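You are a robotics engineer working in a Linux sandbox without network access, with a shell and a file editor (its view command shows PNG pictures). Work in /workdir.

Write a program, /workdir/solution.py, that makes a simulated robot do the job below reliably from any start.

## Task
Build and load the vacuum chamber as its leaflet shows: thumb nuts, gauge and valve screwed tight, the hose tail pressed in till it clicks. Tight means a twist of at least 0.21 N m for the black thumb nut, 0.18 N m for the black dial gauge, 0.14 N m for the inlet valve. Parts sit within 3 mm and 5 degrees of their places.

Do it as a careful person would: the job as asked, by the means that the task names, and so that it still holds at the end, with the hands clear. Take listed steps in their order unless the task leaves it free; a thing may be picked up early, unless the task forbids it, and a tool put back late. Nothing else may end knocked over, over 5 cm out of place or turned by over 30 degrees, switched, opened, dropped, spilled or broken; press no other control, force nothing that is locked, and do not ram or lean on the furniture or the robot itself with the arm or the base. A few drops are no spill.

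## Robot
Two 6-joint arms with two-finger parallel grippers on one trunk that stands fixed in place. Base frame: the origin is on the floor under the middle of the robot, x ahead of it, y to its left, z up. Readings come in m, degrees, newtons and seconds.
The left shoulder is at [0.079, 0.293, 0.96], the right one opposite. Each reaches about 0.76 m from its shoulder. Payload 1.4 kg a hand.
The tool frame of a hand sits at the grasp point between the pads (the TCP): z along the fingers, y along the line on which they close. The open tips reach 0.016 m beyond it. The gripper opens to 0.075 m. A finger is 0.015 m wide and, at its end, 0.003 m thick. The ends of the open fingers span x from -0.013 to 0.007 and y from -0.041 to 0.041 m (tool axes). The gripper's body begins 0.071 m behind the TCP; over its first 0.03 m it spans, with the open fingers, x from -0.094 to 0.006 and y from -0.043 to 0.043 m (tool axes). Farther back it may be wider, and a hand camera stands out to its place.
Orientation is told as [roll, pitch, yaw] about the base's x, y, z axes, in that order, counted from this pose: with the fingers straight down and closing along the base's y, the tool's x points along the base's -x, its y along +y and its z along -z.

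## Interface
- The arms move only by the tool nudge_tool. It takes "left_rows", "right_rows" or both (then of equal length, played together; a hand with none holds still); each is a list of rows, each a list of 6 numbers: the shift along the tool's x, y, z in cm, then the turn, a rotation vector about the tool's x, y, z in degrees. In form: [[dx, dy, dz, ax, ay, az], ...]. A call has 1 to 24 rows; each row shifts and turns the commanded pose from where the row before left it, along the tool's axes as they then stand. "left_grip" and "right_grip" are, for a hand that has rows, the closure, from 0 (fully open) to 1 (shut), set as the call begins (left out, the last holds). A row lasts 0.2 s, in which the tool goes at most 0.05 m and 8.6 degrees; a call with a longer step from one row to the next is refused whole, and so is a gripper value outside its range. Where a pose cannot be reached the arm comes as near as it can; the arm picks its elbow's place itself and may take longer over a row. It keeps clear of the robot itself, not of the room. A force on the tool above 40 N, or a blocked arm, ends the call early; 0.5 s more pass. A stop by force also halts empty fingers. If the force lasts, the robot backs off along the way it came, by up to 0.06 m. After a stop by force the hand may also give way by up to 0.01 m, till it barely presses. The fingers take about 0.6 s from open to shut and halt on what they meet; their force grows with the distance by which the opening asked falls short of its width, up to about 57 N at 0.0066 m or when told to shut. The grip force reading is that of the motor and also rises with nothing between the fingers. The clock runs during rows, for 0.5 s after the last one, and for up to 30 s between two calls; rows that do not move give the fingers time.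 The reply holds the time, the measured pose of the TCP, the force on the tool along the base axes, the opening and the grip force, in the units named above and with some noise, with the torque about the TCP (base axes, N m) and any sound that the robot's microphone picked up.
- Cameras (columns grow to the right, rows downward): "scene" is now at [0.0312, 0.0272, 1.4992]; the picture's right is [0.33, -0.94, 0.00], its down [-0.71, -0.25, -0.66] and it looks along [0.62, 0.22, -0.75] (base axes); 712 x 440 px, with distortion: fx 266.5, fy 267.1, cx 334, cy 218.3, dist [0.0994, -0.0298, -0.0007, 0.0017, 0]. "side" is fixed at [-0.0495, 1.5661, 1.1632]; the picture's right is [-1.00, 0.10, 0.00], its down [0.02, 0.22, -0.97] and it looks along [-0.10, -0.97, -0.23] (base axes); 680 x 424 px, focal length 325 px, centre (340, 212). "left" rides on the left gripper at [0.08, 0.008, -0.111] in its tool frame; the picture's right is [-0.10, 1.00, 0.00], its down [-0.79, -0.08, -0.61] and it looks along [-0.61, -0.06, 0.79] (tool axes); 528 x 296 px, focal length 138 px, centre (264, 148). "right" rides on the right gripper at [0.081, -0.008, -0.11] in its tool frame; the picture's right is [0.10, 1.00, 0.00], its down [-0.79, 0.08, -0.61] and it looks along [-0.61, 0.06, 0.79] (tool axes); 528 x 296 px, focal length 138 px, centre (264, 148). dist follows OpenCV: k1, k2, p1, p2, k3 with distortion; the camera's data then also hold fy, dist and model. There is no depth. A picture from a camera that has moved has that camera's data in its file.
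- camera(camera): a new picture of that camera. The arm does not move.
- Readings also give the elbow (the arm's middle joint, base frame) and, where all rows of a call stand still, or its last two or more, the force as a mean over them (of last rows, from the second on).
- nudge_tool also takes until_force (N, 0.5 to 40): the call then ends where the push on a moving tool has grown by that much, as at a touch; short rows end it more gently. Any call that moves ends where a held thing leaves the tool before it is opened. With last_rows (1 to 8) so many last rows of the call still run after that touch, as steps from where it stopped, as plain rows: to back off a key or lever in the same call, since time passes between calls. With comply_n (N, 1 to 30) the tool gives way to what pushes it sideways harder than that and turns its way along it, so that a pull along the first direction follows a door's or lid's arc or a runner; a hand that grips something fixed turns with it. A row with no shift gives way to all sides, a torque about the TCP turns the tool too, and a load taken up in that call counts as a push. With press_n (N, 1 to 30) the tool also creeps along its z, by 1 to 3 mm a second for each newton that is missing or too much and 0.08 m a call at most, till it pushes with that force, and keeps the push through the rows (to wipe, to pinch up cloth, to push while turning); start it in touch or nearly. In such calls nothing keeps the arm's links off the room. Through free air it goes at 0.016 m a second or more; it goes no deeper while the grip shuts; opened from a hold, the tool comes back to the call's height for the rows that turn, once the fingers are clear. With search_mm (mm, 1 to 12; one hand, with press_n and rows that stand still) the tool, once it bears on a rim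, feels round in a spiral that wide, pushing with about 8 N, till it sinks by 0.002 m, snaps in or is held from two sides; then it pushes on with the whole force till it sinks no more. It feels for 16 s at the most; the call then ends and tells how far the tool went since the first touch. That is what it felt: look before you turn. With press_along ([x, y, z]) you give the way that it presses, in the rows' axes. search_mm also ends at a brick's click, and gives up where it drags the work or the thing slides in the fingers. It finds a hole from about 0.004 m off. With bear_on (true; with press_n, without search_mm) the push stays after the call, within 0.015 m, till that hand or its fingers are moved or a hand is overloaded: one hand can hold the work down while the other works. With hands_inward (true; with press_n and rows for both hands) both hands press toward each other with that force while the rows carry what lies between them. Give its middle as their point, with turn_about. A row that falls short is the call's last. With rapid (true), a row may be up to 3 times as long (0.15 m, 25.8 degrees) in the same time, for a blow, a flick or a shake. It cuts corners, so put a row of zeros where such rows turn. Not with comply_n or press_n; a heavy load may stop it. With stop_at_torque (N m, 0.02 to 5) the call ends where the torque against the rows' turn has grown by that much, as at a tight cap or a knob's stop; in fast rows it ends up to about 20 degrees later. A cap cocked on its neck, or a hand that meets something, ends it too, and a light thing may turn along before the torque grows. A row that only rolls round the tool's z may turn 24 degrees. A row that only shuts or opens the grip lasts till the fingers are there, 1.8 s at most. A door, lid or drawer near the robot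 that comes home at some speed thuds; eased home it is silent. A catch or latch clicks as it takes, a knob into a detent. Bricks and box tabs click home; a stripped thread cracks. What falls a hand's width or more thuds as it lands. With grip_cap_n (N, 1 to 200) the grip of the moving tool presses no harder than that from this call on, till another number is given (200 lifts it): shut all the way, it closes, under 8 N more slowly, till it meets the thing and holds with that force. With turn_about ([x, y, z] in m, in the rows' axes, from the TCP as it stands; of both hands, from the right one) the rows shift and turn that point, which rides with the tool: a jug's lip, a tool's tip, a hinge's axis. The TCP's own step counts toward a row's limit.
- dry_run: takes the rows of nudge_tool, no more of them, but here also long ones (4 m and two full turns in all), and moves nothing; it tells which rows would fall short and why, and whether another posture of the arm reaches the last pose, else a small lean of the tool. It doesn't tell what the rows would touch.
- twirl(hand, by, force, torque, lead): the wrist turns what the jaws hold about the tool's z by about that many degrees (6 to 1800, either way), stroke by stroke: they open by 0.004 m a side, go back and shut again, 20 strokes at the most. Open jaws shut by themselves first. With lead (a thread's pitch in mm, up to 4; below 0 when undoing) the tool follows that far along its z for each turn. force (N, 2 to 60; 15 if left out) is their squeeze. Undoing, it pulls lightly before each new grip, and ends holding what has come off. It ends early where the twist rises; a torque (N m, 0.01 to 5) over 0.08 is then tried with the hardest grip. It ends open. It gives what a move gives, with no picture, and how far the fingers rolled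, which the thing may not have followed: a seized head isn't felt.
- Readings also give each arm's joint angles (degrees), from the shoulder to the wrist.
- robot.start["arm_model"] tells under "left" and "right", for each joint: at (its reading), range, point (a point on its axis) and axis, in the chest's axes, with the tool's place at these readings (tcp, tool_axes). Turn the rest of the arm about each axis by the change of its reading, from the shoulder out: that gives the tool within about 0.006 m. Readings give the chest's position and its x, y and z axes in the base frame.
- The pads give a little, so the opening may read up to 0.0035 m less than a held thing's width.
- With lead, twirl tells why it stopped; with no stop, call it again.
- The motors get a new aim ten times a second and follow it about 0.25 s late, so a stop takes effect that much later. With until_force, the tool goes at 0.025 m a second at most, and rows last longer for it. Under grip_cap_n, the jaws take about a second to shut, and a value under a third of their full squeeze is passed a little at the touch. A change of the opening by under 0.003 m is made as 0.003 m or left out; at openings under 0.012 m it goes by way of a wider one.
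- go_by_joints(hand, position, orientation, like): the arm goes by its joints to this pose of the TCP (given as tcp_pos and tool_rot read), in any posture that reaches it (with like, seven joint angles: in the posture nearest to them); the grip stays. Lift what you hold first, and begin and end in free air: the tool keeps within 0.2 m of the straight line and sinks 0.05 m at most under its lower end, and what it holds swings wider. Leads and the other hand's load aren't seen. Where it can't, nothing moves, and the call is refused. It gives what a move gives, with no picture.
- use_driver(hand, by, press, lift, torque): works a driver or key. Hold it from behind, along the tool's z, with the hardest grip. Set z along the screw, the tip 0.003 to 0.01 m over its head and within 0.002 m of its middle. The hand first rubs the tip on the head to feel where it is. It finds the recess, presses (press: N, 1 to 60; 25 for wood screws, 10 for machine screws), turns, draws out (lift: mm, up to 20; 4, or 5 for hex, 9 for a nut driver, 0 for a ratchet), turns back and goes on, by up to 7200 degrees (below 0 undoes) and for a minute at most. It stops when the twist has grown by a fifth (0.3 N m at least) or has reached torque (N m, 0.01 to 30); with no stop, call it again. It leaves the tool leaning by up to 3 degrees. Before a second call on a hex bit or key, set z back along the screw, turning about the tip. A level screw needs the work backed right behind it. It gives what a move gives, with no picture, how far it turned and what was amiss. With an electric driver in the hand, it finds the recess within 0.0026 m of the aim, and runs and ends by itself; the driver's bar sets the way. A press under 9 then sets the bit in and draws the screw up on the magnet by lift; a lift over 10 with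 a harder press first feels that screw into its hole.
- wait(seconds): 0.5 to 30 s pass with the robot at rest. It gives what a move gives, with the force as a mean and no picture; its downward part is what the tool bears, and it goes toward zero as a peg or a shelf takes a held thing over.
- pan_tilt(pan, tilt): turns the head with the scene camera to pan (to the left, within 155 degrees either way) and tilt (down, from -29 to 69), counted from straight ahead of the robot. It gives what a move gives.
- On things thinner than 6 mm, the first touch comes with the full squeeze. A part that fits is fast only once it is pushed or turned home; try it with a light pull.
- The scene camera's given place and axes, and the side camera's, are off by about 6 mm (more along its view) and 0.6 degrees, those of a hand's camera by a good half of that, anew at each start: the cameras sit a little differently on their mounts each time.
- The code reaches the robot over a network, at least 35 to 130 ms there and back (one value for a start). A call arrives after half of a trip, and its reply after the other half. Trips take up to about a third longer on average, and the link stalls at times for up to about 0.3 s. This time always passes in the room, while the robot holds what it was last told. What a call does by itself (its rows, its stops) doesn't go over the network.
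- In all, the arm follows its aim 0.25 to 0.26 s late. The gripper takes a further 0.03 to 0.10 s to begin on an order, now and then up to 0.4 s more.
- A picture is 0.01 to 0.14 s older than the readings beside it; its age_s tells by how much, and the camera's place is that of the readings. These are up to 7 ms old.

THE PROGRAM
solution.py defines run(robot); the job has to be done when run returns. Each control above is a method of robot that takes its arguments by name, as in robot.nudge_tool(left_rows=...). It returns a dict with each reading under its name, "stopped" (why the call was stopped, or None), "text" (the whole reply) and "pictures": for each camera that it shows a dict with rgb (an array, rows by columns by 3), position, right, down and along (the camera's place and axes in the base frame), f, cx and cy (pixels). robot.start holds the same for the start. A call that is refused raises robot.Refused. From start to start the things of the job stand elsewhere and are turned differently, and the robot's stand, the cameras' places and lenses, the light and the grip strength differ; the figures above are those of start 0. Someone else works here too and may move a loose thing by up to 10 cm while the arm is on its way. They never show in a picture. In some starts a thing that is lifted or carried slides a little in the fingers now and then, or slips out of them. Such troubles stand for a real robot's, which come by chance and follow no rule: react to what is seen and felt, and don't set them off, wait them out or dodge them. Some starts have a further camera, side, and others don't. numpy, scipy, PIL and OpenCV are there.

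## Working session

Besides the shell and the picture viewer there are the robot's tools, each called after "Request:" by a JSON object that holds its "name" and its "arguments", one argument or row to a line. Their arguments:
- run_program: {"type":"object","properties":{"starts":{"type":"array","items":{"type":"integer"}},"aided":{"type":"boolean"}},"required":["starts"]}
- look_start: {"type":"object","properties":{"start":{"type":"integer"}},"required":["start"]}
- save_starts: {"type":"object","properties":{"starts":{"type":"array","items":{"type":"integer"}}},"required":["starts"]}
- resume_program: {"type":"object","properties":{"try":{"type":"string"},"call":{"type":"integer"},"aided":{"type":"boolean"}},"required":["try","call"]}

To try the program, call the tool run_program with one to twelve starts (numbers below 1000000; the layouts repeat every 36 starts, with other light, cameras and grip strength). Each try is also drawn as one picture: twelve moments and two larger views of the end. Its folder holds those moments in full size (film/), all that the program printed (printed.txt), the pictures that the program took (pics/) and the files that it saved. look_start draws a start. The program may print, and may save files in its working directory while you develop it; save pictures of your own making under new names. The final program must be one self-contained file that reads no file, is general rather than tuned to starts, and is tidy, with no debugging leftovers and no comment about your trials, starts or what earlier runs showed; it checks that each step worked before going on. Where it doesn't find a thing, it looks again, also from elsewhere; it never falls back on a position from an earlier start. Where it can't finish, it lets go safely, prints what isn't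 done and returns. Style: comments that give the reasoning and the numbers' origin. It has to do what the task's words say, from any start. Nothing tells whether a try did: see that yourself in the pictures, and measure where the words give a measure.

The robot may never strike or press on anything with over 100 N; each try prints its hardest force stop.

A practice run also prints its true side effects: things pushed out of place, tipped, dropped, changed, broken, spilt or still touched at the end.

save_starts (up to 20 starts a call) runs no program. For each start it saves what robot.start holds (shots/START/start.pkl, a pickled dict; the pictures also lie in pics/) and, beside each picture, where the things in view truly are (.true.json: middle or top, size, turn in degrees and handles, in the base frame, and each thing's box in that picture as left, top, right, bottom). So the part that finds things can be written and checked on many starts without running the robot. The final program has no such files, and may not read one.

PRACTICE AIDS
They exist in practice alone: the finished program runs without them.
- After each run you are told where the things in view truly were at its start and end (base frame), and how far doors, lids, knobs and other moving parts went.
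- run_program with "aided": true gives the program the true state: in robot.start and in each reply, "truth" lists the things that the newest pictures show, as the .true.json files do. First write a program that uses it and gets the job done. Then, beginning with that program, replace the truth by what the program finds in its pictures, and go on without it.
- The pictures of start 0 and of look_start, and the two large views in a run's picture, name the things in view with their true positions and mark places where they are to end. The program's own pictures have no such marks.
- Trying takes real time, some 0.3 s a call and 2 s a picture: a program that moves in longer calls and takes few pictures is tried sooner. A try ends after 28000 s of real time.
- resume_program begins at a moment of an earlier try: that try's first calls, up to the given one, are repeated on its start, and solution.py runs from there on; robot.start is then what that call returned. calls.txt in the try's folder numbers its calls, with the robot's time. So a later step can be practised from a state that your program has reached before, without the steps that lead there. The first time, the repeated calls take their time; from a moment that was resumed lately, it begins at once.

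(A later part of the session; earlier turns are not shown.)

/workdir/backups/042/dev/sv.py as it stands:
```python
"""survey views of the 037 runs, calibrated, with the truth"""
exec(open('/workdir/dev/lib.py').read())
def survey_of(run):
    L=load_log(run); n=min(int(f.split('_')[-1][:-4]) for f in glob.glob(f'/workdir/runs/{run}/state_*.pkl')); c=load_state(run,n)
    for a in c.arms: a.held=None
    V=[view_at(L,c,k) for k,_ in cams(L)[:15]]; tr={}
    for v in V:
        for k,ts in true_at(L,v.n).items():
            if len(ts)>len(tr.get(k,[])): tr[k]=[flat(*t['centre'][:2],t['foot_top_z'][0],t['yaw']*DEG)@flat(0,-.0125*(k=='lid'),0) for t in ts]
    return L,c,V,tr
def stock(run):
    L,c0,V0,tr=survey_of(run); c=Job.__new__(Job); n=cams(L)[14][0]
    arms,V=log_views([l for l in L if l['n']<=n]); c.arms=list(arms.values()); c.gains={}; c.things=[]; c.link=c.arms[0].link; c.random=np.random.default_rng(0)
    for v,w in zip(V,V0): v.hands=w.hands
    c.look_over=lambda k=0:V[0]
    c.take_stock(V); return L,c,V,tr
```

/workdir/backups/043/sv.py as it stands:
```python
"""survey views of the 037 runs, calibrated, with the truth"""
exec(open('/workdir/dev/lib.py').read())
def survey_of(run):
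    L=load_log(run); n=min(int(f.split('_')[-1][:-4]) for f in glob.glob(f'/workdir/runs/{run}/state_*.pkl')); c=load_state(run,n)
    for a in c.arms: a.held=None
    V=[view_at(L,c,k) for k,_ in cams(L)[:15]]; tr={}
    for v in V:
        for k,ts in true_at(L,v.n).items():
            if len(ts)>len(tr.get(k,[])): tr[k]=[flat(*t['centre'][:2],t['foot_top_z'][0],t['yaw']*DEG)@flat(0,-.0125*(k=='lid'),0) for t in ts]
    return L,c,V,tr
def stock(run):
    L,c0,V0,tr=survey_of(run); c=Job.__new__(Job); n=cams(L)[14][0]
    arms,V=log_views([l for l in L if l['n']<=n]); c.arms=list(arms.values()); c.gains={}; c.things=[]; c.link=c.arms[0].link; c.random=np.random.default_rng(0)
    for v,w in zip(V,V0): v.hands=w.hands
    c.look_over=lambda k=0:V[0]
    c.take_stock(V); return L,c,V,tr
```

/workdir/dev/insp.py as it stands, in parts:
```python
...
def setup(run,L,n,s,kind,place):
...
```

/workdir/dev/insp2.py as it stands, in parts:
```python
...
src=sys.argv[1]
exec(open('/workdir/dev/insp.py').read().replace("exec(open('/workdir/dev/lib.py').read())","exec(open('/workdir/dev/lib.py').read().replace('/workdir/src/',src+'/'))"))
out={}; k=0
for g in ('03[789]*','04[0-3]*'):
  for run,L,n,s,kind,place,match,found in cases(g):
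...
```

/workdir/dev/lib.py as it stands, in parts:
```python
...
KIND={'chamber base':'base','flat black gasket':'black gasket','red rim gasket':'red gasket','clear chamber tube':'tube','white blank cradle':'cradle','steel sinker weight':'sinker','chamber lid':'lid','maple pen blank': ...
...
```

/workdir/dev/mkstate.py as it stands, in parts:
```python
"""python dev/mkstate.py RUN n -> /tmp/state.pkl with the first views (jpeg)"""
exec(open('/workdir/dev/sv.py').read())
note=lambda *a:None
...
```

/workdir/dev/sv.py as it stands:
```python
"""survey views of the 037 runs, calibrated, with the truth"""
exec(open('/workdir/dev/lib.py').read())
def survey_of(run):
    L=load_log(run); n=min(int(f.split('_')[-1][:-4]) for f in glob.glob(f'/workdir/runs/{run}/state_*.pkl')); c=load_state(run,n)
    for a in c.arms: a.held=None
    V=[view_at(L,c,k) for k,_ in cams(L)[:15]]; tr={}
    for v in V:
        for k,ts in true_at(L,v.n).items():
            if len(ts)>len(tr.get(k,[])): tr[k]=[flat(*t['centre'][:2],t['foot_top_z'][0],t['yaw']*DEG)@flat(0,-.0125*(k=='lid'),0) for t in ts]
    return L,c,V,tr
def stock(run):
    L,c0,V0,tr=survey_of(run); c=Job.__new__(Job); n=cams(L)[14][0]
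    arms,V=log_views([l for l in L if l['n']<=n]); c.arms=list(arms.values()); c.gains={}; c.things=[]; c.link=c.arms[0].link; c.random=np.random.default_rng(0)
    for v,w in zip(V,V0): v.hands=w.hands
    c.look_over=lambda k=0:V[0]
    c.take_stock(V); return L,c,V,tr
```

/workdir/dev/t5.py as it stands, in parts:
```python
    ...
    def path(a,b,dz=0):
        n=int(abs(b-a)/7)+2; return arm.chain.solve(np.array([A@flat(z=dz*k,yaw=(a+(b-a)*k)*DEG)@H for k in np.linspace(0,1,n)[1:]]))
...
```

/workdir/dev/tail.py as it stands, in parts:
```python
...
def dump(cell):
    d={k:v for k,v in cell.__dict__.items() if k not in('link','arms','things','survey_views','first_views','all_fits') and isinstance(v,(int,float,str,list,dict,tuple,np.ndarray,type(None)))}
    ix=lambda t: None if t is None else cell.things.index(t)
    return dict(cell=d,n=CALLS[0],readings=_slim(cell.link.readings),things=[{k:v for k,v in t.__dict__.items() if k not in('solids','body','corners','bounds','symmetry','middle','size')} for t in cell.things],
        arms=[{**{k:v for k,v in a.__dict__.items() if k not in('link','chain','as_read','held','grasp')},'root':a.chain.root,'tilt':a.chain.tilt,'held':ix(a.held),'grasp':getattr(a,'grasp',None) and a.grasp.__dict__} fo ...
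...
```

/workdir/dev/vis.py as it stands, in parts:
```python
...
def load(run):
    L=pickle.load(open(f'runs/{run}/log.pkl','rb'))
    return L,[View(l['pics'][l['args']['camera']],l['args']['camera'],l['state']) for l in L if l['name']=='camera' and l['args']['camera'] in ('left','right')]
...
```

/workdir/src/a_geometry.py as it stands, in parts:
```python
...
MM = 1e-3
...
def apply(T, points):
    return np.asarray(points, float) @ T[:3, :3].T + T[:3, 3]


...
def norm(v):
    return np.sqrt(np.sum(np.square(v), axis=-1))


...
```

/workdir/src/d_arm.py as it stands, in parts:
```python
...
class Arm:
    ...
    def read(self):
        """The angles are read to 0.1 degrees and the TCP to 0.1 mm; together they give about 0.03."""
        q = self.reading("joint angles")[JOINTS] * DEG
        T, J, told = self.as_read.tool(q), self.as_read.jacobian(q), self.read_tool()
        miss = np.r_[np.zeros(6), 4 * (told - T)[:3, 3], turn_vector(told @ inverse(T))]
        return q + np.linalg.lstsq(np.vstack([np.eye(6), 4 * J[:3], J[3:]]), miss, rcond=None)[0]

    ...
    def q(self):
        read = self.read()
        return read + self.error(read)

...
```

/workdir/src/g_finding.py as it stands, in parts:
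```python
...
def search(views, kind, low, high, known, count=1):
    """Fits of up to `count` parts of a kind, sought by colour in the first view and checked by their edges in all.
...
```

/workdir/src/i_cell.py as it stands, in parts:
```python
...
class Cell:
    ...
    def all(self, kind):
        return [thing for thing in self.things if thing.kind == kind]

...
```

```bash
cd /workdir && cat src/c_vision.py src/l_arranging.py
```

```text
# ---------------------------------------------------------------------------
# Pictures, and fitting a part's edges to them
# ---------------------------------------------------------------------------

def sample(image, pixels):
    shape = pixels.shape[:-1]
    u, v = pixels.reshape(shape[0], -1, 2).astype(np.float32).transpose(2, 0, 1)
    out = cv2.remap(image, u, v, cv2.INTER_CUBIC, borderMode=cv2.BORDER_REPLICATE)
    return out.reshape(shape + image.shape[2:])


class View:
    """One picture as a pinhole camera at the pose T (x right, y down, z ahead)."""

    def __init__(self, picture):
        self.f = picture["f"]
        self.middle = np.array([picture["cx"], picture["cy"]]) - 0.5  # counted from pixel centres
        self.K = np.array([[self.f, 0, self.middle[0]], [0, self.f, self.middle[1]], [0, 0, 1]])
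        self.rgb = np.ascontiguousarray(picture["rgb"])
        self.free = np.ones(self.rgb.shape[:2], np.uint8)  # 0 where the robot is in the way
        if "dist" in picture:
            lens = self.K.copy()
            lens[1, 1] = picture.get("fy", self.f)
            maps = cv2.initUndistortRectifyMap(lens, np.array(picture["dist"], float), None, self.K,
                                               self.free.shape[::-1], cv2.CV_32FC1)
            self.rgb = cv2.remap(self.rgb, *maps, cv2.INTER_CUBIC)
            self.free = cv2.erode(cv2.remap(self.free, *maps, cv2.INTER_NEAREST), np.ones((5, 5)))
        axes = np.array([picture["right"], picture["down"], picture["along"]]).T
        self.T = pose(Rotation.from_matrix(axes).as_matrix(), picture["position"])
        self.arm = self.shares = None
        self.hands = []  # other hands that stood in the picture, as (solids, pose)
        self.balance(np.ones(3))

    def balance(self, gains):
        self.gains = np.asarray(gains, np.float32)
        colour = self.colour()
        self.du, self.dv = (cv2.Scharr(colour, -1, *d) / 32 for d in ((1, 0), (0, 1)))

    def colour(self):
        """The balanced picture as brightness, redness and blueness."""
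        rgb = self.rgb * self.gains
        light = rgb.mean(2)
        return cv2.GaussianBlur(np.dstack([light, rgb[..., 0] - rgb[..., 1], rgb[..., 2] - light]), (0, 0), 0.5)

    def pixels(self, points):
        """Pixels of points in the camera's axes; those behind it land far outside."""
        ahead = points[..., 2:] > 0.01
        return np.where(ahead, points[..., :2] / np.maximum(points[..., 2:], 0.01) * self.f + self.middle, -99)

    def project(self, points):
        return self.pixels(apply(inverse(self.T), points))

    def rays(self, pixels):
        flat_rays = np.concatenate([(pixels - self.middle) / self.f, np.ones(pixels.shape[:-1] + (1,))], -1)
        return unit(flat_rays @ self.T[:3, :3].T)

    def usable(self, pixels):
        rows, columns = self.free.shape
        u, v = np.moveaxis(np.round(pixels).astype(int), -1, 0)
        inside = (u > 1) & (u < columns - 2) & (v > 1) & (v < rows - 2)
        return inside & (self.free[np.clip(v, 0, rows - 1), np.clip(u, 0, columns - 1)] > 0)

    def cover(self, points, margin=2):
        """Mark the convex hull of these points (camera axes) as not usable."""
        points = points[points[:, 2] > 0.011]
        if len(points) > 2:
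            hull = cv2.convexHull(np.round(np.clip(self.pixels(points), -3000, 3000)).astype(np.int32))
            cv2.fillConvexPoly(self.free, hull, 0)
            cv2.polylines(self.free, [hull], True, 0, 2 * margin)


def unhidden(points, eye, things):
    """Which points the eye sees past things, given as (solids, pose)."""
    shown = np.ones(len(points), bool)
    for solids, T in things:
        there, eye_there = apply(inverse(T), points), apply(inverse(T), eye)
        for solid in solids:
            if not solid.clear and shown.any():
                shown[shown] = ~solid.hides(there[shown], eye_there)
    return shown


class Outline:
    """The edges of solids at the pose T that a view can see, as short samples."""

    def __init__(self, view, solids, T, others=(), masked=True):
        self.view, self.to_camera = view, inverse(view.T) @ T
        eye = inverse(self.to_camera)[:3, 3]
        curves = [(s, c) for s in solids for c in s.curves(eye)]
        per_curve = lambda values: np.repeat(np.array(values, float), [len(c) for _, c in curves], 0)
        data = np.vstack([c for _, c in curves])
        points, along, inward, faces = data[:, :3], data[:, 3:6], data[:, 6:9], data[:, 9]
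        pixels = self.pixels(points)
        shown = (faces > 0) | (per_curve([s.clear for s, _ in curves]) > 0)
        shown[shown] = unhidden(points[shown], eye, [(solids, np.eye(4))])
        self.whole = max(shown.sum(), 1)
        shown &= view.usable(pixels) if masked else pixels[:, 0] > 0
        shown[shown] = unhidden(apply(T, points[shown]), view.T[:3, 3], [*others, *view.hands])
        # A crease close beside an outline would only be drawn to that stronger edge.
        crease = faces == 2
        if (shown & crease).any() and (shown & ~crease).any():
            gap = cKDTree(pixels[shown & ~crease]).query(pixels[shown & crease])[0]
            shown[shown & crease] = gap > 2.5
        step = self.pixels(points + 1e-4 * along) - pixels
        normals = unit(step[:, ::-1] * [1, -1])
        normals[np.sum(normals * (self.pixels(points + 1e-4 * inward) - pixels), 1) < 0] *= -1
        tones = per_curve([(0, 0, 0) if s.tone is None else s.tone for s, _ in curves])
        tones[crease] = 0
        # Samples closer than a pixel and a half share their evidence.
        weights = per_curve([s.weight for s, _ in curves]) * np.where(crease, 0.5, 1)
        weights *= np.clip(norm(step) * 1e4 * 1.5 * MM, 0.1, 1.5) / 1.5
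        self.all_points, self.shown = points, shown
        self.points, self.at, self.normals = points[shown], pixels[shown], normals[shown]
        self.tones, self.weights = tones[shown], weights[shown]
        self.curve = per_curve(range(len(curves)))[shown]

    def pixels(self, points):
        return self.view.pixels(apply(self.to_camera, points))

    def strength(self, gradient):
        """Edge strength from colour gradients (sample, position, channel)."""
        signed = np.einsum("npc,nc->np", gradient, self.tones)
        return np.where(self.tones.any(1)[:, None], signed, norm(gradient))

    def measure(self, reach):
        """Offset in pixels to the picture's edge along each normal, and its clarity."""
        offsets = np.arange(-reach - 0.5, reach + 0.75, 0.25)
        at = self.at[:, None] + offsets[:, None] * self.normals[:, None]
        own = (sample(self.view.du, at) * self.normals[:, None, :1]
               + sample(self.view.dv, at) * self.normals[:, None, 1:])
        # Pooling along the curve lifts faint edges over the grain and the wood's streaks.
        pooled, count = own.copy(), np.ones(len(own))
        for k in (1, 2):
            near = (self.curve[k:] == self.curve[:-k]) & (norm(self.at[k:] - self.at[:-k]) < 8)
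            pooled[k:] += own[:-k] * near[:, None, None]
            pooled[:-k] += own[k:] * near[:, None, None]
            count[k:] += near
            count[:-k] += near
        strength = np.maximum(self.strength(pooled / count[:, None, None]), 0)
        inner = strength[:, 1:-1]
        peaks = (inner >= strength[:, :-2]) & (inner > strength[:, 2:])
        merit = peaks * np.sqrt(inner) * np.exp(-(offsets[1:-1] / reach) ** 2)
        best, rows = merit.argmax(1) + 1, np.arange(len(merit))
        before, peak, after = (strength[rows, best + k] for k in (-1, 0, 1))
        offset = offsets[best] + 0.125 * (before - after) / np.minimum(before - 2 * peak + after, -1e-6)
        clarity = np.clip((peak - 1.5) / 6, 0, 1) * (merit.max(1) > 0)  # the grain gives about 1.5
        return np.where(clarity > 0, offset, 0), clarity

    def jacobian(self):
        """Pixels along the normals per shift and turn of the part, in its own axes."""
        p = apply(self.to_camera, self.points)
        slope = np.column_stack([self.normals, -np.sum(self.normals * p[:, :2], 1) / p[:, 2]])
        slope = (slope * self.view.f / p[:, 2:]) @ self.to_camera[:3, :3]
        return np.column_stack([slope, np.cross(self.points, slope)])

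    def evidence(self, at):
        """How well edges run through the samples if they lay at these pixels (sample, trial, 2)."""
        rows, columns = self.view.free.shape
        u, v = np.moveaxis(np.round(at).astype(int), -1, 0)
        u, v = np.clip(u, 0, columns - 1), np.clip(v, 0, rows - 1)
        du, dv, n = self.view.du[v, u], self.view.dv[v, u], self.normals[:, None]
        across = self.strength(du * n[..., :1] + dv * n[..., 1:])
        merit = np.clip(across - 0.5 * np.abs(self.strength(du * n[..., 1:] - dv * n[..., :1])), 0, 8)
        return self.weights @ merit / self.weights.sum()

    def best_shift(self, radius):
        """The shift in whole pixels that puts the outline on the most edges."""
        steps = np.arange(-radius, radius + 1)
        shifts = np.stack(np.meshgrid(steps, steps), -1).reshape(-1, 2)
        merit = self.evidence(self.at[:, None] + shifts) * (1 - 0.1 * (norm(shifts) / radius) ** 2)
        return shifts[merit.argmax()], merit.max()

    def best_slide(self, T, radius):
        """The same for a level shift of the part, which stands at T, by up to `radius`."""
        pixel = norm(apply(self.to_camera, self.points.mean(0))) / self.view.f
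        steps = np.linspace(-radius, radius, 2 * int(min(radius / pixel, 25)) + 3)
        shifts = np.stack(np.meshgrid(steps, steps, 0), -1).reshape(-1, 3)
        merit = np.hstack([self.evidence(self.pixels(self.points[:, None] + some @ T[:3, :3]))
                           for some in np.array_split(shifts, 8)])
        merit *= 1 - 0.1 * (norm(shifts) / radius) ** 2
        return shifts[merit.argmax()], merit.max()


def level_spread(T, spread):
    """The covariance, in the axes of T, of shifts (mm) and turns (degrees) along the base's axes."""
    to_part = np.kron(np.eye(2), T[:3, :3].T) * spread * np.repeat([MM, DEG], 3)
    return to_part @ to_part.T


class Fit:
    """A part's pose from its edges in some views, held toward a prior.

    `spread` is the prior's standard deviation of shift (mm) and turn (degrees) in the
    part's axes, or its covariance. `match` is the share of the visible edges that were
    found where the pose puts them, and `seen` the share of the part in the best view.
    `odds` weighs the edges found against the way from the prior, to choose between fits.
    """

    def __init__(self, views, solids, T, spread, others=(), reaches=(4, 3, 2, 1.5, 1.5), start=None,
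                 masked=True):
        spread = np.array(spread, float)
        covariance = spread if spread.ndim == 2 else np.diag((spread * np.repeat([MM, DEG], 3)) ** 2)
        prior = np.linalg.inv(covariance)
        self.T, self.information = T if start is None else start, prior
        for reach in reaches:
            outlines = [Outline(view, solids, self.T, others, masked) for view in views]
            outlines = [o for o in outlines if len(o.at) > 5]
            if not outlines:
                self.match = self.seen = self.odds = 0.0
                return
            offset, clarity = np.hstack([o.measure(reach) for o in outlines])
            J, weights = np.vstack([o.jacobian() for o in outlines]), np.hstack([o.weights for o in outlines])
            back = inverse(self.T) @ T
            home, step = np.r_[back[:3, 3], turn_vector(back)], np.zeros(6)
            for _ in range(6):
                miss = offset - J @ step
                # Neighbouring samples share their errors, so each counts as 0.7 px, not 0.3.
                w = weights * clarity / (1 + (miss / (0.4 * reach)) ** 2) ** 2 / 0.7 ** 2
                self.information = J.T @ (J * w[:, None]) + prior
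                step = np.linalg.solve(self.information, J.T @ (w * offset) + prior @ home)
            self.T = self.T @ nudged(step)
            self.match = weights @ (clarity * (np.abs(miss) < 0.7)) / weights.sum()
            self.odds = weights @ (clarity * np.exp(-(miss / 0.6) ** 2)) - 0.5 * (step - home) @ prior @ (step - home)
            self.seen = max(len(o.at) / o.whole for o in outlines)


# ---------------------------------------------------------------------------
# Arranging the table. The arms can circle a screw only within about 0.52 m of their
# shoulders, so the base is drawn near first, and parts in its way are set aside.
# ---------------------------------------------------------------------------

BASE_RADIUS = 88 * MM
DRAG_ROOM = 5 * MM  # between the open fingers and the base's spigot
BOTHER = {"nut": 1.0, "cradle": 1.0, "sinker": 1.0, "tube": 3.0}  # of setting a part aside; the rest stay put


def segment_distance(points, start, ends):
    """The least level distance of any of the points from each way from `start` to one of `ends`."""
    ways, points = (ends - start)[:, None, :2], (points - start)[:, :2]
    share = np.clip(np.sum(points * ways, -1) / (np.sum(ways * ways, -1) + 1e-12), 0, 1)
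    return norm(points - share[..., None] * ways).min(1)


class Arranging(Handling):
    def free_spots(self, thing, arms, reserved):
        """Places on the table for a part, roomy and handy for these arms, best first."""
        size = norm(thing.size) / 2 + 5 * MM if toppled(thing.T) else norm(thing.corners[:, :2]).max()
        nearest = max(self.front + size + 0.01, 0.29)  # any nearer, the hand meets the trunk
        spots = grid(np.arange(nearest, 0.68, 0.01), np.arange(-0.3, self.left_end - size, 0.01), TABLE)
        room = np.min([t.shadow_distance(spots) - 0.2 * t.bounds[1][2]
                       for t in self.standing([thing]) + reserved], 0) - size
        cost = (0.02 / np.clip(room, 1e-6, 0.05)) ** 2 + norm(spots - thing.T[:3, 3]) / 0.25
        cost += np.max([(np.abs(reach_to(arm, spots) - 0.38) / 0.17) ** 3 for arm in arms], 0)
        if thing.kind == "lid":  # only there does it lie level
            yield self.one("stand").T[:3, 3]
        yield from (spot for _, spot in cheapest(spots, np.where(room > 6 * MM, cost, np.inf), 0.04))

    def put_down(self, arm, T):
        way = upright_ways(arm, T @ inverse(arm.in_hand), LIFT)
        self.make_room(arm, way)
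        self.go(arm, way[-1], 0.02)
        arm.move(arm.hover(T, 8 * MM))
        arm.swing_to(T[2, 3] + 3 * MM)
        arm.dip(T[2, 3] - 4 * MM)
        self.let_go(arm, shifted(T, (arm.part - T)[:3, 3] * [1, 1, 0]), LIFT + 10 * MM, SIDE_ROOM)

    def lay_by(self, arm):
        """Put the held part down wherever this grip allows."""
        thing, fall = arm.held, 0 if arm.grasp.rough else max(MM - arm.grasp.tip, 0)  # the fingertips may reach under it
        for spot, rest in itertools.product(itertools.islice(self.free_spots(thing, [arm], []), 8), thing.rests()):
            end = thing.laid_out(rest, spot + fall * EZ, every=True), LIFT, SIDE_ROOM, self.standing()
            plan = best_plan([arm], thing, [end], [arm.grasp])
            if plan.arm:
                self.put_down(arm, plan.poses[0])
                thing.T = lifted(thing.T, -fall)
                return
        raise Failed(f"no free place for the {thing.kind}")

    def set_aside(self, thing, reserved=(), onward=()):
        """Move a loose part to a free place, from where it is easy to take on to the `onward` end.

        A toppled part is righted on the way; failing that, it is laid so that it can be righted next.
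        """
        here, moves, rests = self.on_table(thing), [], thing.rests()
        arm = best_plan(self.arms, thing, [here]).arm
        if not arm:
            return self.draw_out(thing)
        arms = [arm] + [best_plan(self.arms, thing, [end]).arm or arm for end in onward]
        own = int(np.argmax([max(rest[2] @ T[2, :3] for T in thing.alike(thing.T)) for rest in rests]))
        rests = rests[own if thing.kind in STEMMED else 0:own + 1]
        for spot in itertools.islice(self.free_spots(thing, arms, list(reserved)), 8):
            for rank, rest in enumerate(rests):
                unfinished = (tilt_of(rest) / (25 * DEG)) ** 2
                if any(cost < unfinished + 3 for cost, _ in moves):
                    continue
                better = [U for other in rests[:rank] for T in thing.laid_out(other, spot, every=True)
                          for U in (thing.alike(T) if thing.symmetry else [T])]
                ends = [(better, LIFT, SIDE_ROOM, self.standing([thing]))] if better else onward
                for T in thing.laid_out(rest, spot):
                    poses, *there = self.on_table(thing, T)
                    plan = best_plan(self.arms, thing, [here, (thing.alike(T) if thing.symmetry else poses, *there)])
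                    if plan.arm:
                        then = best_plan(self.arms, thing, [(poses, *there), *ends]).cost
                        then = then if rest is rests[-1] else min(then, 12)  # a better rest is a gain in any case
                        moves.append((plan.cost + then + unfinished * self.random.uniform(1, 1.2), plan))
            cost, plan = min(moves, key=lambda move: move[0], default=(np.inf, None))
            if cost < np.inf:
                note("ASIDE", thing.kind, plan.arm.side, plan.cost, cost, plan.grip.lean / DEG, fmt(thing.T), fmt(plan.poses[1]))  #dev
                self.take(plan, thing)
                self.put_down(plan.arm, plan.poses[1])
                return self.locate(thing) if plan.grip.rough else None  # it may have settled otherwise
        raise Failed(f"no free place for the {thing.kind}")

    def slides(self, thing):
        """Level ways on which a part meets nothing, with the cost of taking it at their ends."""
        others, corners = self.standing([thing]), apply(thing.T, thing.corners) + 3 * MM * EZ
        for length, angle in itertools.product((0.04, 0.07, 0.1), np.arange(12) * 30 * DEG):
            way = length * turn(angle * EZ)[:, 0]
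            gaps = np.array([[t.distance(corners + share * way, 0.01).min() for t in others]
                             for share in np.linspace(0, 1, 6)])
            if (gaps >= np.minimum(gaps[0], 0.01) - MM).all() and (corners + way)[:, 0].min() > self.front:
                yield best_plan(self.arms, thing, [self.on_table(thing, shifted(thing.T, way))]).cost + length / 0.03, way

    def strokes(self, thing, way):
        """Ways to put the shut fingertips on a part's leading edge and move them by `way`: (cost, arm, postures).

        Rolled on its side, the hand can lean lower than for any grip, and reaches 4 cm farther.
        """
        middle = apply(thing.T, thing.middle)
        edge = ((apply(thing.T, thing.corners) - middle) @ unit(way)).max()
        inset = 21 * MM if "gasket" in thing.kind else 10 * MM  # rubber clings to the table, so it is hooked by its hole
        column = middle + unit(way) * max(edge - inset, 0) + np.outer(np.arange(60, -60, -1) * MM, EZ)
        touch = column[np.argmax(thing.distance(column, 0.02) < 12 * MM)] - 10 * MM * EZ
        for arm, lean, roll in itertools.product(self.arms, (0, 20, 40, 50, 55, 60, 64), (0, 45, -45, 90, -90)):
            out = touch - arm.chain.root
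            axes = hand_axes(np.arctan2(out[1], out[0]), lean * DEG, roll * DEG)
            tools = [pose(axes, touch - FINGER_END * MM * axes[:, 2] + share * way) for share in (0, 0.5, 1)]
            q = upright_ways(arm, np.array(tools), LIFT)
            if arm.room(q).min() > DEG:
                yield Space(arm, self.standing([thing])).crowding(q, 0).max() + 8 * DEG / arm.room(q).min(), arm, q

    def draw_out(self, thing):
        """Slide a part that no hand can take to where one can, pressing on it with 3 N."""
        draws = [(cost + more, arm, q, way) for cost, way in self.slides(thing) if cost < np.inf
                 for more, arm, q in self.strokes(thing, way) if more < 15]
        if not draws or np.ptp(thing.corners @ thing.T[2, :3]) > 0.06:  # a tall part would topple
            raise Failed(f"neither hand can take the {thing.kind}")
        cost, arm, q, way = min(draws, key=lambda draw: draw[0])
        note("DRAW", thing.kind, arm.side, cost, way * 1000, q[0, 0] / DEG)  #dev
        self.make_room(arm, q.reshape(-1, 6))
        arm.grip(0)
        self.go(arm, q[0, -1])
        arm.move(arm.hover(arm.chain.tool(q[0, 0]), 8 * MM))
        arm.dip(arm.chain.tool(q[0, 0])[2, 3] - 10 * MM)
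        note("  touch", (arm.tool - arm.chain.tool(q[0, 0]))[:3, 3] * 1000)  #dev
        arm.move(shifted(arm.tool, way), 0.005, push=pushing(-2 * EZ, *[unit(way) - 3 * EZ] * 4), at=FINGER_END * MM * EZ)
        note("  drawn", (arm.tool - arm.chain.tool(q[0, 0]))[:3, 3] * 1000)  #dev
        thing.T = shifted(thing.T, way)
        arm.rest()
        arm.rise(LIFT)
        self.locate(thing)

    def in_the_way(self, thing, sites):
        """Whether the base would come too near a thing on its way to each site."""
        start = self.one("base").T[:3, 3]
        gap = segment_distance(apply(thing.T, thing.corners), start, np.vstack([start, sites])) - BASE_RADIUS
        return gap[1:] < min(12 * MM, gap[0] - 1 * MM)

    def sites(self):
        """Places for the base with their costs, the cheapest first."""
        base = self.one("base")
        start = base.T[:3, 3]
        sites = np.vstack([start, grid(np.arange(self.front + 0.095, 0.6, 0.01), np.arange(-0.02, 0.22, 0.01), TABLE)])
        rods = sites[:, None] - start + apply(base.T, np.insert(RODS, 2, 0, axis=1) * MM)
        left, right = (reach_to(arm, rods) for arm in self.arms)
        # One arm has to circle each rod; the right one has to reach the middle with the tray's parts.
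        cost = (np.maximum(np.minimum(left, right).max(1) - 0.47, 0) / 0.035) ** 2
        cost += (np.maximum(right.mean(1) - 0.53, 0) / 0.045) ** 2
        drag = 1 + norm(sites - start) / 0.15
        for thing in self.standing([base]):
            drag[self.in_the_way(thing, sites)] += BOTHER.get(thing.kind, np.inf)
        return cheapest(sites, cost + np.r_[0, drag[1:]], 0.025)

    def base_way(self, site):
        base = self.one("base")
        return [Thing("base", shifted(base.T, share * (site - base.T[:3, 3]))) for share in np.linspace(0, 1, 6)]

    def movable(self):
        """The parts that may be set aside; the nuts last, since they find room anywhere."""
        return sorted((t for t in self.things if t.kind in BOTHER), key=lambda t: (t.kind == "nut", t.T[0, 3]))

    def homeless(self, site):
        """How many parts in the base's way would find no free place."""
        trial, count = copy.copy(self), 0
        trial.things = [copy.copy(thing) for thing in self.things]
        for thing in trial.movable():
            if trial.in_the_way(thing, site):
                spot = next(trial.free_spots(thing, [self.nearer_arm(thing)], self.base_way(site)), None)
                thing.T, count = (thing.T, count + 1) if spot is None else (flat(*spot), count)
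        return count

    def clear_way(self, site):
        """Set aside what lies in the base's way, and what would be hard to take once the chamber stands at the site."""
        base, reserved = self.one("base"), self.base_way(site)
        chamber = Thing("chamber", flat(*site), [Round(86, (0, ROD_TOP))])
        for thing in self.movable():
            now, then = (best_plan(self.arms, thing, [(*self.on_table(thing)[:3], around_it)]).cost
                         for around_it in (self.standing(), self.standing([base]) + [reserved[-1], chamber]))
            if self.in_the_way(thing, site) or (then > now + 3 and list(self.free_spots(thing, self.arms, reserved))):
                self.persist(thing, lambda: self.set_aside(thing, reserved))

    def drag_plan(self, site):
        base = self.one("base")
        way, grips, stages = site - base.T[:3, 3], grips_for("base"), self.base_way(site)
        things = [t for t in self.standing([base]) if not self.in_the_way(t, site)]
        for grip in grips:  # a pull that misses the middle twists the grip
            miss = norm(np.cross(unit(way), base.T[:3, :3] @ grip.T[:3, 3] * [1, 1, 0]))
            grip.cost = (grip.cost + miss / 0.025) * len(stages) / 2
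        return best_plan(self.arms, base, [([t.T], APPROACH["base"], DRAG_ROOM, things + [t]) for t in stages], grips)

    def drag_base(self, site):
        """Slide the base by the wall of its spigot; it is too heavy to lift, and moves at about 15 N."""
        base, plan = self.one("base"), self.drag_plan(site)
        if not plan.arm:
            raise Failed("no way to draw the base near")
        note("DRAG", plan.arm.side, plan.cost, plan.grip.lean / DEG, (site - base.T[:3, 3]) * 1000, base.T[:3, :3] @ plan.grip.T[:3, 3] * 1000)  #dev
        self.reach_for(plan, base, DRAG_ROOM)
        self.close_on(plan.arm, base, plan.grip)
        try:
            self.pull(plan.arm, base, site - base.T[:3, 3])
        finally:
            plan.arm.rest(3)
            plan.arm.grip(plan.grip.width + 2 * DRAG_ROOM)
            plan.arm.rise(APPROACH["base"])
        self.find_again(base, plan.arm, 15 * MM)

    def pull(self, arm, thing, way):
        """Go `way` in short stretches; the force is raised while the hand lags, and eased while it leads."""
        start, in_hand = arm.tool, inverse(arm.tool) @ thing.T
        middle, count = apply(in_hand, 20 * MM * EZ), int(norm(way) / 0.015) + 1
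        last, push = np.zeros(6), np.r_[13 * unit(way), 0, 0, 0]
        for k in range(count):
            here, there = (shifted(start, way * share / count) for share in (k, k + 1))
            arm.follow(arm.timed(arm.line(there, here), 0.004), push=[last, push], at=middle)
            self.set_pose(thing, arm.tool @ in_hand)
            lag, twist = apply(there, middle) - apply(arm.tool, middle), turn_vector(there @ inverse(arm.tool))[2]
            note("    pull", push, lag * 1000, twist / DEG, arm.opening * 1000)  #dev
            last, push = push, push + np.r_[250 * lag[:2], 0, 0, 0, 5 * twist]
            if norm(push[:2]) > 28 or arm.opening < 1 * MM:
                raise Failed(f"the {thing.kind} does not follow the hand")

    def measure_base(self):
        """Fit the base anew from both hands: all that follows is measured against it."""
        base, views = self.one("base"), []
        for arm in self.arms:
            out = unit((base.T[:3, 3] - arm.chain.root) * [1, 1, 0])
            axes = hand_axes(np.arctan2(out[1], out[0]), 35 * DEG)
            q = arm.chain.solve(pose(axes, base.T[:3, 3] - 0.07 * out + 0.21 * EZ))
            if arm.room(q) > 2 * DEG:
                self.make_room(arm, q[None])
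                self.go(arm, q)
                views.append(self.look(arm))
        # It may have slid in the fingers; a centimetre off, its round rims still match by 0.35.
        starts = (base.T @ flat(x * MM, y * MM, 0, yaw * DEG) for x, y, yaw in itertools.product(*[(0, -12, 12)] * 2, (0, -8, 8)))
        fits = [self.fit(views, base, (6, 6, 1, 0.3, 0.3, 3), T, (5, 4, 3, 2, 1.5, 1.5)) for T in starts]
        fit = max(fits, key=lambda fit: fit.match + 0.05 * (fit is fits[0]))
        note("BASE", fmt(base.T), fmt(fit.T), fit.match)  #dev
        if fit.match < (0.35 if base.sought else 0.5):
            raise Missing(base)
        self.set_pose(base, fit.T)
```

```bash
cd /workdir && cat dev/insp.py; grep -c sightings runs/0[34]*/notes.txt | grep -v ':0'; grep -n "sightings\|inspected\|FAILED" runs/045_start75/notes.txt | sed -n 1,30p | cut -c1-200
```

```text
"""cases of inspections in the kept runs"""
exec(open('/workdir/dev/lib.py').read())
import re
def cases(g='03[78]*'):
    for d in sorted(glob.glob('/workdir/runs/'+g)):
        run=os.path.basename(d); N=re.findall(r'(?m)^ *(\d+) +inspected ([a-z ]+) \[(.*?)\] ([\d.]+) (.*)',open(d+'/notes.txt').read())
        if not N: continue
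        L=load_log(run); S=sorted(int(re.findall(r'state_(\d+)',f)[0]) for f in glob.glob(d+'/state_*.pkl'))
        for n,kind,place,match,found in N:
            yield run,L,int(n),max(s for s in S if s<int(n)),kind,np.array(place.split(),float)*MM,float(match),found
def setup(run,L,n,s,kind,place):
    c=load_state(run,s); held=[a for a in c.arms if a.held]
    if held and held[0].held.kind==kind:
        a=held[0]; t=a.held; t.T=a.part
        if re.search(rf'(?m)^ *{s} CHECKPOINT over',open(f'/workdir/runs/{run}/notes.txt').read()):
            seat=c.seat_for(kind); t.T=seat.facing(seat.place,a); t.fitted=True
        a.held=None
    else: t=min(c.all(kind),key=lambda t:norm(t.T[:2,3]-place[:2])+t.fitted+t.on_tray)
    V=[view_at(L,c,k) for k,cam in cams(L) if k<=n and cam!='s'][-2:] if 0 else [view_at(L,c,k) for k in [k for k,cam in cams(L) if k<=n and cam!='s'][-2:]]
    return c,t,V
def true_near(L,n,kind,place):
    T=[t for l in L if n-4<=l['n']<=n for t in l['reply'].get('truth') or [] if KIND.get(t['name'])==kind]
    return min(T[::-1],key=lambda t:norm(np.array(t['centre'][:2])-place[:2]),default=None)
if __name__=='__main__' and sys.argv[0].endswith('insp.py'):
    for run,L,n,s,kind,place,match,found in cases():
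        t=true_near(L,n,kind,place); print(run[1:3]+run[9:].rjust(3),n,kind,np.round(place[:2]*1000),match,found,'| true',t and (np.round(np.array(t['centre'])*1000).tolist(),t['tilt']))
runs/036_start1/notes.txt:3
runs/036_start3/notes.txt:4
runs/036_start7/notes.txt:14
runs/037_start10/notes.txt:6
runs/037_start15/notes.txt:5
runs/037_start17/notes.txt:2
runs/037_start7/notes.txt:2
runs/038_start12/notes.txt:1
runs/038_start14/notes.txt:2
runs/038_start16/notes.txt:5
runs/038_start4/notes.txt:2
runs/039_start13/notes.txt:3
runs/039_start16/notes.txt:7
runs/039_start18/notes.txt:1
runs/040_start13/notes.txt:25
runs/041_start13/notes.txt:1
runs/042_start37/notes.txt:3
runs/042_start40/notes.txt:2
runs/042_start43/notes.txt:18
runs/042_start49/notes.txt:3
runs/043_start77/notes.txt:1
runs/043_start84/notes.txt:29
runs/044_start84/notes.txt:2
runs/045_start75/notes.txt:17
runs/045_start78/notes.txt:8
runs/045_start85/notes.txt:2
runs/045_start94/notes.txt:17
463: 471 FAILED the red gasket does not go into its seat
741: 733 FAILED the nut is not where it was
745: 743   inspected nut [ 636.27 -113.32  740.  ] 0.02 [626.7 -92.8 753.6] yaw -135.4 tilt 90.0
746: 747   sightings [(np.float64(-0.25), array([ 520., -147.,  759.])), (np.float64(-0.18), array([ 637., -117.,  740.])), (np.float64(-0.14), array([ 499., -141.,  740.]))]
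749: 752   inspected nut [ 520.   -147.    758.62] 0.39 [ 529.8 -169.5  776.5] yaw 149.7 tilt 104.9
752: 758   inspected nut [ 637. -117.  740.] 0.39 [ 529.8 -169.5  776.5] yaw 149.7 tilt 104.9
755: 763   inspected nut [ 499. -141.  740.] 0.39 [ 529.8 -169.5  776.5] yaw 149.7 tilt 104.9
757: 766   sightings [(np.float64(-0.26), array([ 574., -138.,  740.])), (np.float64(-0.25), array([ 517., -138.,  740.])), (np.float64(-0.24), array([ 601., -129.,  740.]))]
760: 772   inspected nut [ 574. -138.  740.] 0.39 [ 529.8 -169.5  776.5] yaw 149.7 tilt 104.9
763: 776   inspected nut [ 517. -138.  740.] 0.39 [ 529.8 -169.5  776.5] yaw 149.7 tilt 104.9
766: 781   inspected nut [ 601. -129.  740.] 0.39 [ 529.8 -169.5  776.5] yaw 149.7 tilt 104.9
768: 783   sightings [(np.float64(-0.21), array([ 694., -120.,  740.])), (np.float64(-0.18), array([ 715., -144.,  740.])), (np.float64(-0.16), array([ 751., -168.,  740.]))]
771: 788   inspected nut [ 694. -120.  740.] 0.39 [ 529.8 -169.5  776.5] yaw 149.7 tilt 104.9
774: 792   inspected nut [ 715. -144.  740.] 0.39 [ 529.8 -169.5  776.5] yaw 149.7 tilt 104.9
777: 796   inspected nut [ 751. -168.  740.] 0.39 [ 529.8 -169.5  776.5] yaw 149.7 tilt 104.9
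780: 798 FAILED the nut is not where it was
784: 806   inspected nut [ 636.27 -113.32  740.  ] 0.08 [ 661.1 -131.   753.7] yaw 165.6 tilt 90.1
785: 809   sightings [(np.float64(-0.25), array([ 520., -147.,  759.])), (np.float64(-0.17), array([ 640., -111.,  740.])), (np.float64(-0.15), array([ 499., -141.,  740.]))]
788: 814   inspected nut [ 520.   -147.    758.62] 0.48 [ 525.4 -181.2  768.2] yaw 151.6 tilt 109.3
791: 819   inspected nut [ 640. -111.  740.] 0.48 [ 525.4 -181.2  768.2] yaw 151.6 tilt 109.3
794: 822   inspected nut [ 499. -141.  740.] 0.48 [ 525.4 -181.2  768.2] yaw 151.6 tilt 109.3
796: 825   sightings [(np.float64(-0.22), array([ 640., -117.,  740.])), (np.float64(-0.22), array([ 559., -141.,  740.])), (np.float64(-0.14), array([ 700., -153.,  740.]))]
799: 832   inspected nut [ 559. -141.  740.] 0.48 [ 525.4 -181.2  768.2] yaw 151.6 tilt 109.3
802: 836   inspected nut [ 700. -153.  740.] 0.48 [ 525.4 -181.2  768.2] yaw 151.6 tilt 109.3
804: 838   sightings [(np.float64(-0.32), array([556., -72., 740.])), (np.float64(-0.22), array([724., -51., 740.])), (np.float64(-0.18), array([ 661., -150.,  740.]))]
807: 843   inspected nut [556. -72. 740.] 0.48 [ 525.4 -181.2  768.2] yaw 151.6 tilt 109.3
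808: 843 FAILED neither hand can take the nut
812: 850   inspected nut [ 519.36 -177.14  758.62] 0.47 [ 511.3 -184.   763.6] yaw 30.1 tilt 27.6
813: 853   sightings [(np.float64(-0.34), array([ 517., -147.,  759.])), (np.float64(-0.18), array([ 496., -141.,  740.])), (np.float64(-0.17), array([ 538., -141.,  740.]))]
816: 859   inspected nut [ 517.   -147.    758.62] 0.50 [ 527.  -179.5  766. ] yaw 177.1 tilt 99.3
```

```bash
cd /workdir && cat > dev/epi.py <<'EOF'
"""search episodes of the kept runs"""
exec(open('/workdir/dev/sv.py').read())
exec(open('/workdir/dev/insp.py').read().split('\n',2)[2].split("if __name__")[0])
def episodes(g):
    for d in sorted(glob.glob('/workdir/runs/'+g)):
        run=os.path.basename(d); txt=open(d+'/notes.txt').read()
        if 'sightings' not in txt: continue
        E=[]; cur=None
        for line in txt.splitlines():
            m=re.match(r' *(\d+) +inspected ([a-z ]+) \[(.*?)\] ([-\d.]+)',line)
            if m:
                if cur is None: cur=dict(run=run,kind=m[2],place=np.array(m[3].split(),float)*MM,ins=[],outs=[]); E.append(cur)
                cur['ins'].append(int(m[1]))
            elif 'sightings' in line and cur: cur['outs'].append(int(line.split()[0]))
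            elif re.search('CHECKPOINT|PLAN|ASIDE|FAILED',line): cur=None
        yield from [e for e in E if e['outs']][:2]
if sys.argv[0].endswith('epi.py'):
    note=lambda *a:None; out=[]; last=None
    for e in itertools.chain(episodes('03[789]*'),episodes('04*')):
        run=e['run']
        try:
            if run!=last: L,c0,V0,tr=stock(run); last=run
            S=sorted(int(re.findall(r'state_(\d+)',f)[0]) for f in glob.glob(f'/workdir/runs/{run}/state_*.pkl')); n=e['ins'][0]
            e['s']=max(s for s in S if s<n); c,t,V=setup(run,L,n,e['s'],e['kind'],e['place'])
        except Exception as x: print(run,'skip',repr(x)[:80]); continue
        T=[np.array(q['centre']) for l in L if n-2<=l['n']<=e['ins'][-1]+3 for q in l['reply'].get('truth') or [] if KIND.get(q['name'],q['name'].split()[-1])==e['kind']]
        T=[p for p in T if all(norm(p-apply(o.T,o.middle))>.012 for o in c.all(e['kind']) if o is not t)]
        e['true']=T[-1] if T else None; e['first']=[(v.n,v.T,v.gains) for v in V0]; e['first_T']=[(x.kind,x.T) for x in c0.things]
        print(run,e['kind'],e['ins'][:3],e['outs'][:3],e['place']*1000,T[-1]*1000 if T else None); out.append(e)
    pickle.dump(out,open('/workdir/dev/epi.pkl','wb'))
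EOF
time python dev/epi.py 2>&1 | cut -c1-170
```

```text
Still running in the background as job /tmp/bash_jobs.1000/4a592ebc1ddf (pid 11669).
```

```bash
cd /workdir && cat > /tmp/t3.py <<'EOF'
import pickle,glob,re
for f in sorted(glob.glob('/workdir/runs/04[235]*/log.pkl')):
    L=pickle.load(open(f,'rb'))
    for i,l in enumerate(L):
        t=l['reply'].get('text','') or ''
        if 'out of reach' in t:
            side='left' if 'left_rows' in l['args'] else 'right'
            print(f.split('/')[3],l['n'],l['name'],len(l['args'][side+'_rows']),t[:260].replace('\n',' | '))
            for k in L[i-3:i+3]: print('   ',k['n'],k['name'],str(k['args'].get(side+'_rows',''))[-100:],k['reply'].get(side+'_joint angles'),k['reply'].get(side+'_tcp_pos'),k['reply'].get(side+'_moment'))
EOF
python /tmp/t3.py | cut -c1-330; cat /tmp/bash_jobs.1000/4a592ebc1ddf/stdout
```

```text
045_start79 844 nudge_tool 11 clock: 1753.3 | left_tcp_pos: [0.5406, 0.2109, 0.9457] | left_tool_rot: [-27.0, -55.2, -7.7] | left_contact_force: [0.4, 0.0, 0.6] | left_moment: [-0.01, 0.02, 0.02] | left_opening: 0.0521 | left_finger_force: 0.0 | left_joint angles: [0.2, 18.6, 0.0, 108.2, 0.6, 56.9, -5.1
    841 nudge_tool , 0.0, 0.0, 0.0, 0.0, 0.0], [0.0, 0.0, 0.0, 0.0, 0.0, 0.0], [-1.0, 0.04, -1.74, -0.35, -2.07, 0.15]] [43.5, 67.7, 0.0, 17.4, 69.6, 94.3, 9.5] [0.4748, 0.0864, 0.9049] [0.01, -0.01, 0.07]
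    842 camera  None None None
    843 camera  None None None
    844 nudge_tool 0, 0.0, 0.0, 0.0, 0.0, 0.0], [0.0, 0.0, 0.0, 0.0, 0.0, 0.0], [0.86, -0.31, 1.05, -0.36, 2.24, 0.32]] [43.5, 67.7, 0.0, 17.4, 69.6, 94.3, 9.5] [0.4747, 0.0864, 0.905] [0.01, -0.03, 0.02]
    845 nudge_tool  [43.5, 67.9, 0.0, 16.8, 69.9, 94.3, 9.5] [0.4747, 0.0864, 0.9051] [0.03, 0.0, 0.02]
    846 go_by_joints  [43.6, 67.5, 0.0, 17.1, 69.4, 94.3, 9.5] [0.4757, 0.0883, 0.9093] [0.05, -0.01, -0.01]
045_start94 430 nudge_tool 2 clock: 803.6 | left_tcp_pos: [0.2831, 0.1125, 0.9445] | left_tool_rot: [-4.4, -53.8, -73.9] | left_contact_force: [-0.5, -0.1, -0.3] | left_mean force: [0.18, 0.22, -0.15] | left_moment: [-0.01, 0.0, -0.01] | left_opening: 0.0209 | left_finger_force: 0.1 | left_joint angles: 
    427 nudge_tool , 0.0, 0.0, 0.0, 0.0, 0.0], [0.0, 0.0, 0.0, 0.0, 0.0, 0.0], [-1.02, 0.04, -1.59, -0.35, -2.1, 0.18]] [46.3, 41.2, 0.0, 64.6, 47.7, 94.9, 9.3] [0.4203, 0.0671, 0.9154] [-0.11, -0.01, 0.03]
    428 nudge_tool 8, 0.1, 0.52, -0.06], [0.11, -0.02, 0.06, 0.05, 0.21, -0.03], [0.1, -0.02, 0.05, 0.05, 0.21, -0.03]] [46.4, 41.0, 0.0, 70.4, 41.5, 95.0, 9.4] [0.4195, 0.0668, 0.8914] [-0.19, 0.04, -0.01]
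    429 nudge_tool [[-1.35, 0.22, -1.12, -0.4, -2.09, 0.37]] [46.3, 41.1, 0.0, 70.3, 41.6, 94.9, 9.4] [0.4199, 0.067, 0.8918] [-0.18, -0.03, -0.02]
    430 nudge_tool [[0.0, 0.0, 0.0, 0.0, 0.0, 0.0], [0.0, 0.0, 0.0, 0.0, 0.0, 0.0]] [46.4, 41.1, 0.0, 70.3, 41.6, 95.0, 9.3] [0.4194, 0.0671, 0.8913] [0.0, 0.04, 0.0]
    431 nudge_tool  [46.4, 41.1, 0.0, 70.3, 41.6, 95.0, 9.3] [0.4194, 0.0671, 0.8913] [0.0, 0.01, 0.02]
    432 go_by_joints  [46.4, 41.1, 0.0, 70.3, 41.6, 95.0, 9.4] [0.4192, 0.0673, 0.8913] [-0.03, -0.02, -0.03]
```

```bash
cd /workdir && cat > /tmp/t3.py <<'EOF'
import pickle,glob,re
for f,n in (('045_start79',844),('045_start94',430)):
    L=pickle.load(open(f'/workdir/runs/{f}/log.pkl','rb'))
    for l in L:
        if n-1<=l['n']<=n: print(f,l['n'],[x for x in l['reply'].get('text','').split('\n') if not re.match('(left|right)_|clock|chest|head',x)], {k:v for k,v in l['args'].items() if 'rows' not in k})
EOF
python /tmp/t3.py | cut -c1-600; cat /tmp/bash_jobs.1000/4a592ebc1ddf/stdout
```

```text
045_start79 843 ['taken'] {'camera': 'left'}
045_start79 844 ["right hand out of reach, approached as far as the arm can: row 1 (row 1: the arm can't take that pose from this posture; short by 0.015 m and 2.0 degrees)", "right joints allow a turn about the tool's z of: [10.0, -130.0]"] {'right_grip': 1.0}
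045_start94 429 ["right joints allow a turn about the tool's z of: [110.0, -130.0]"] {'right_grip': 1.0}
045_start94 430 ["right hand out of reach, approached as far as the arm can: row 1 (row 1: the arm can't take that pose from this posture; short by 0.0 m and 4.0 degrees)", "right joints allow a turn about the tool's z of: [110.0, -130.0]"] {'right_grip': 0.5466666666666666}
```

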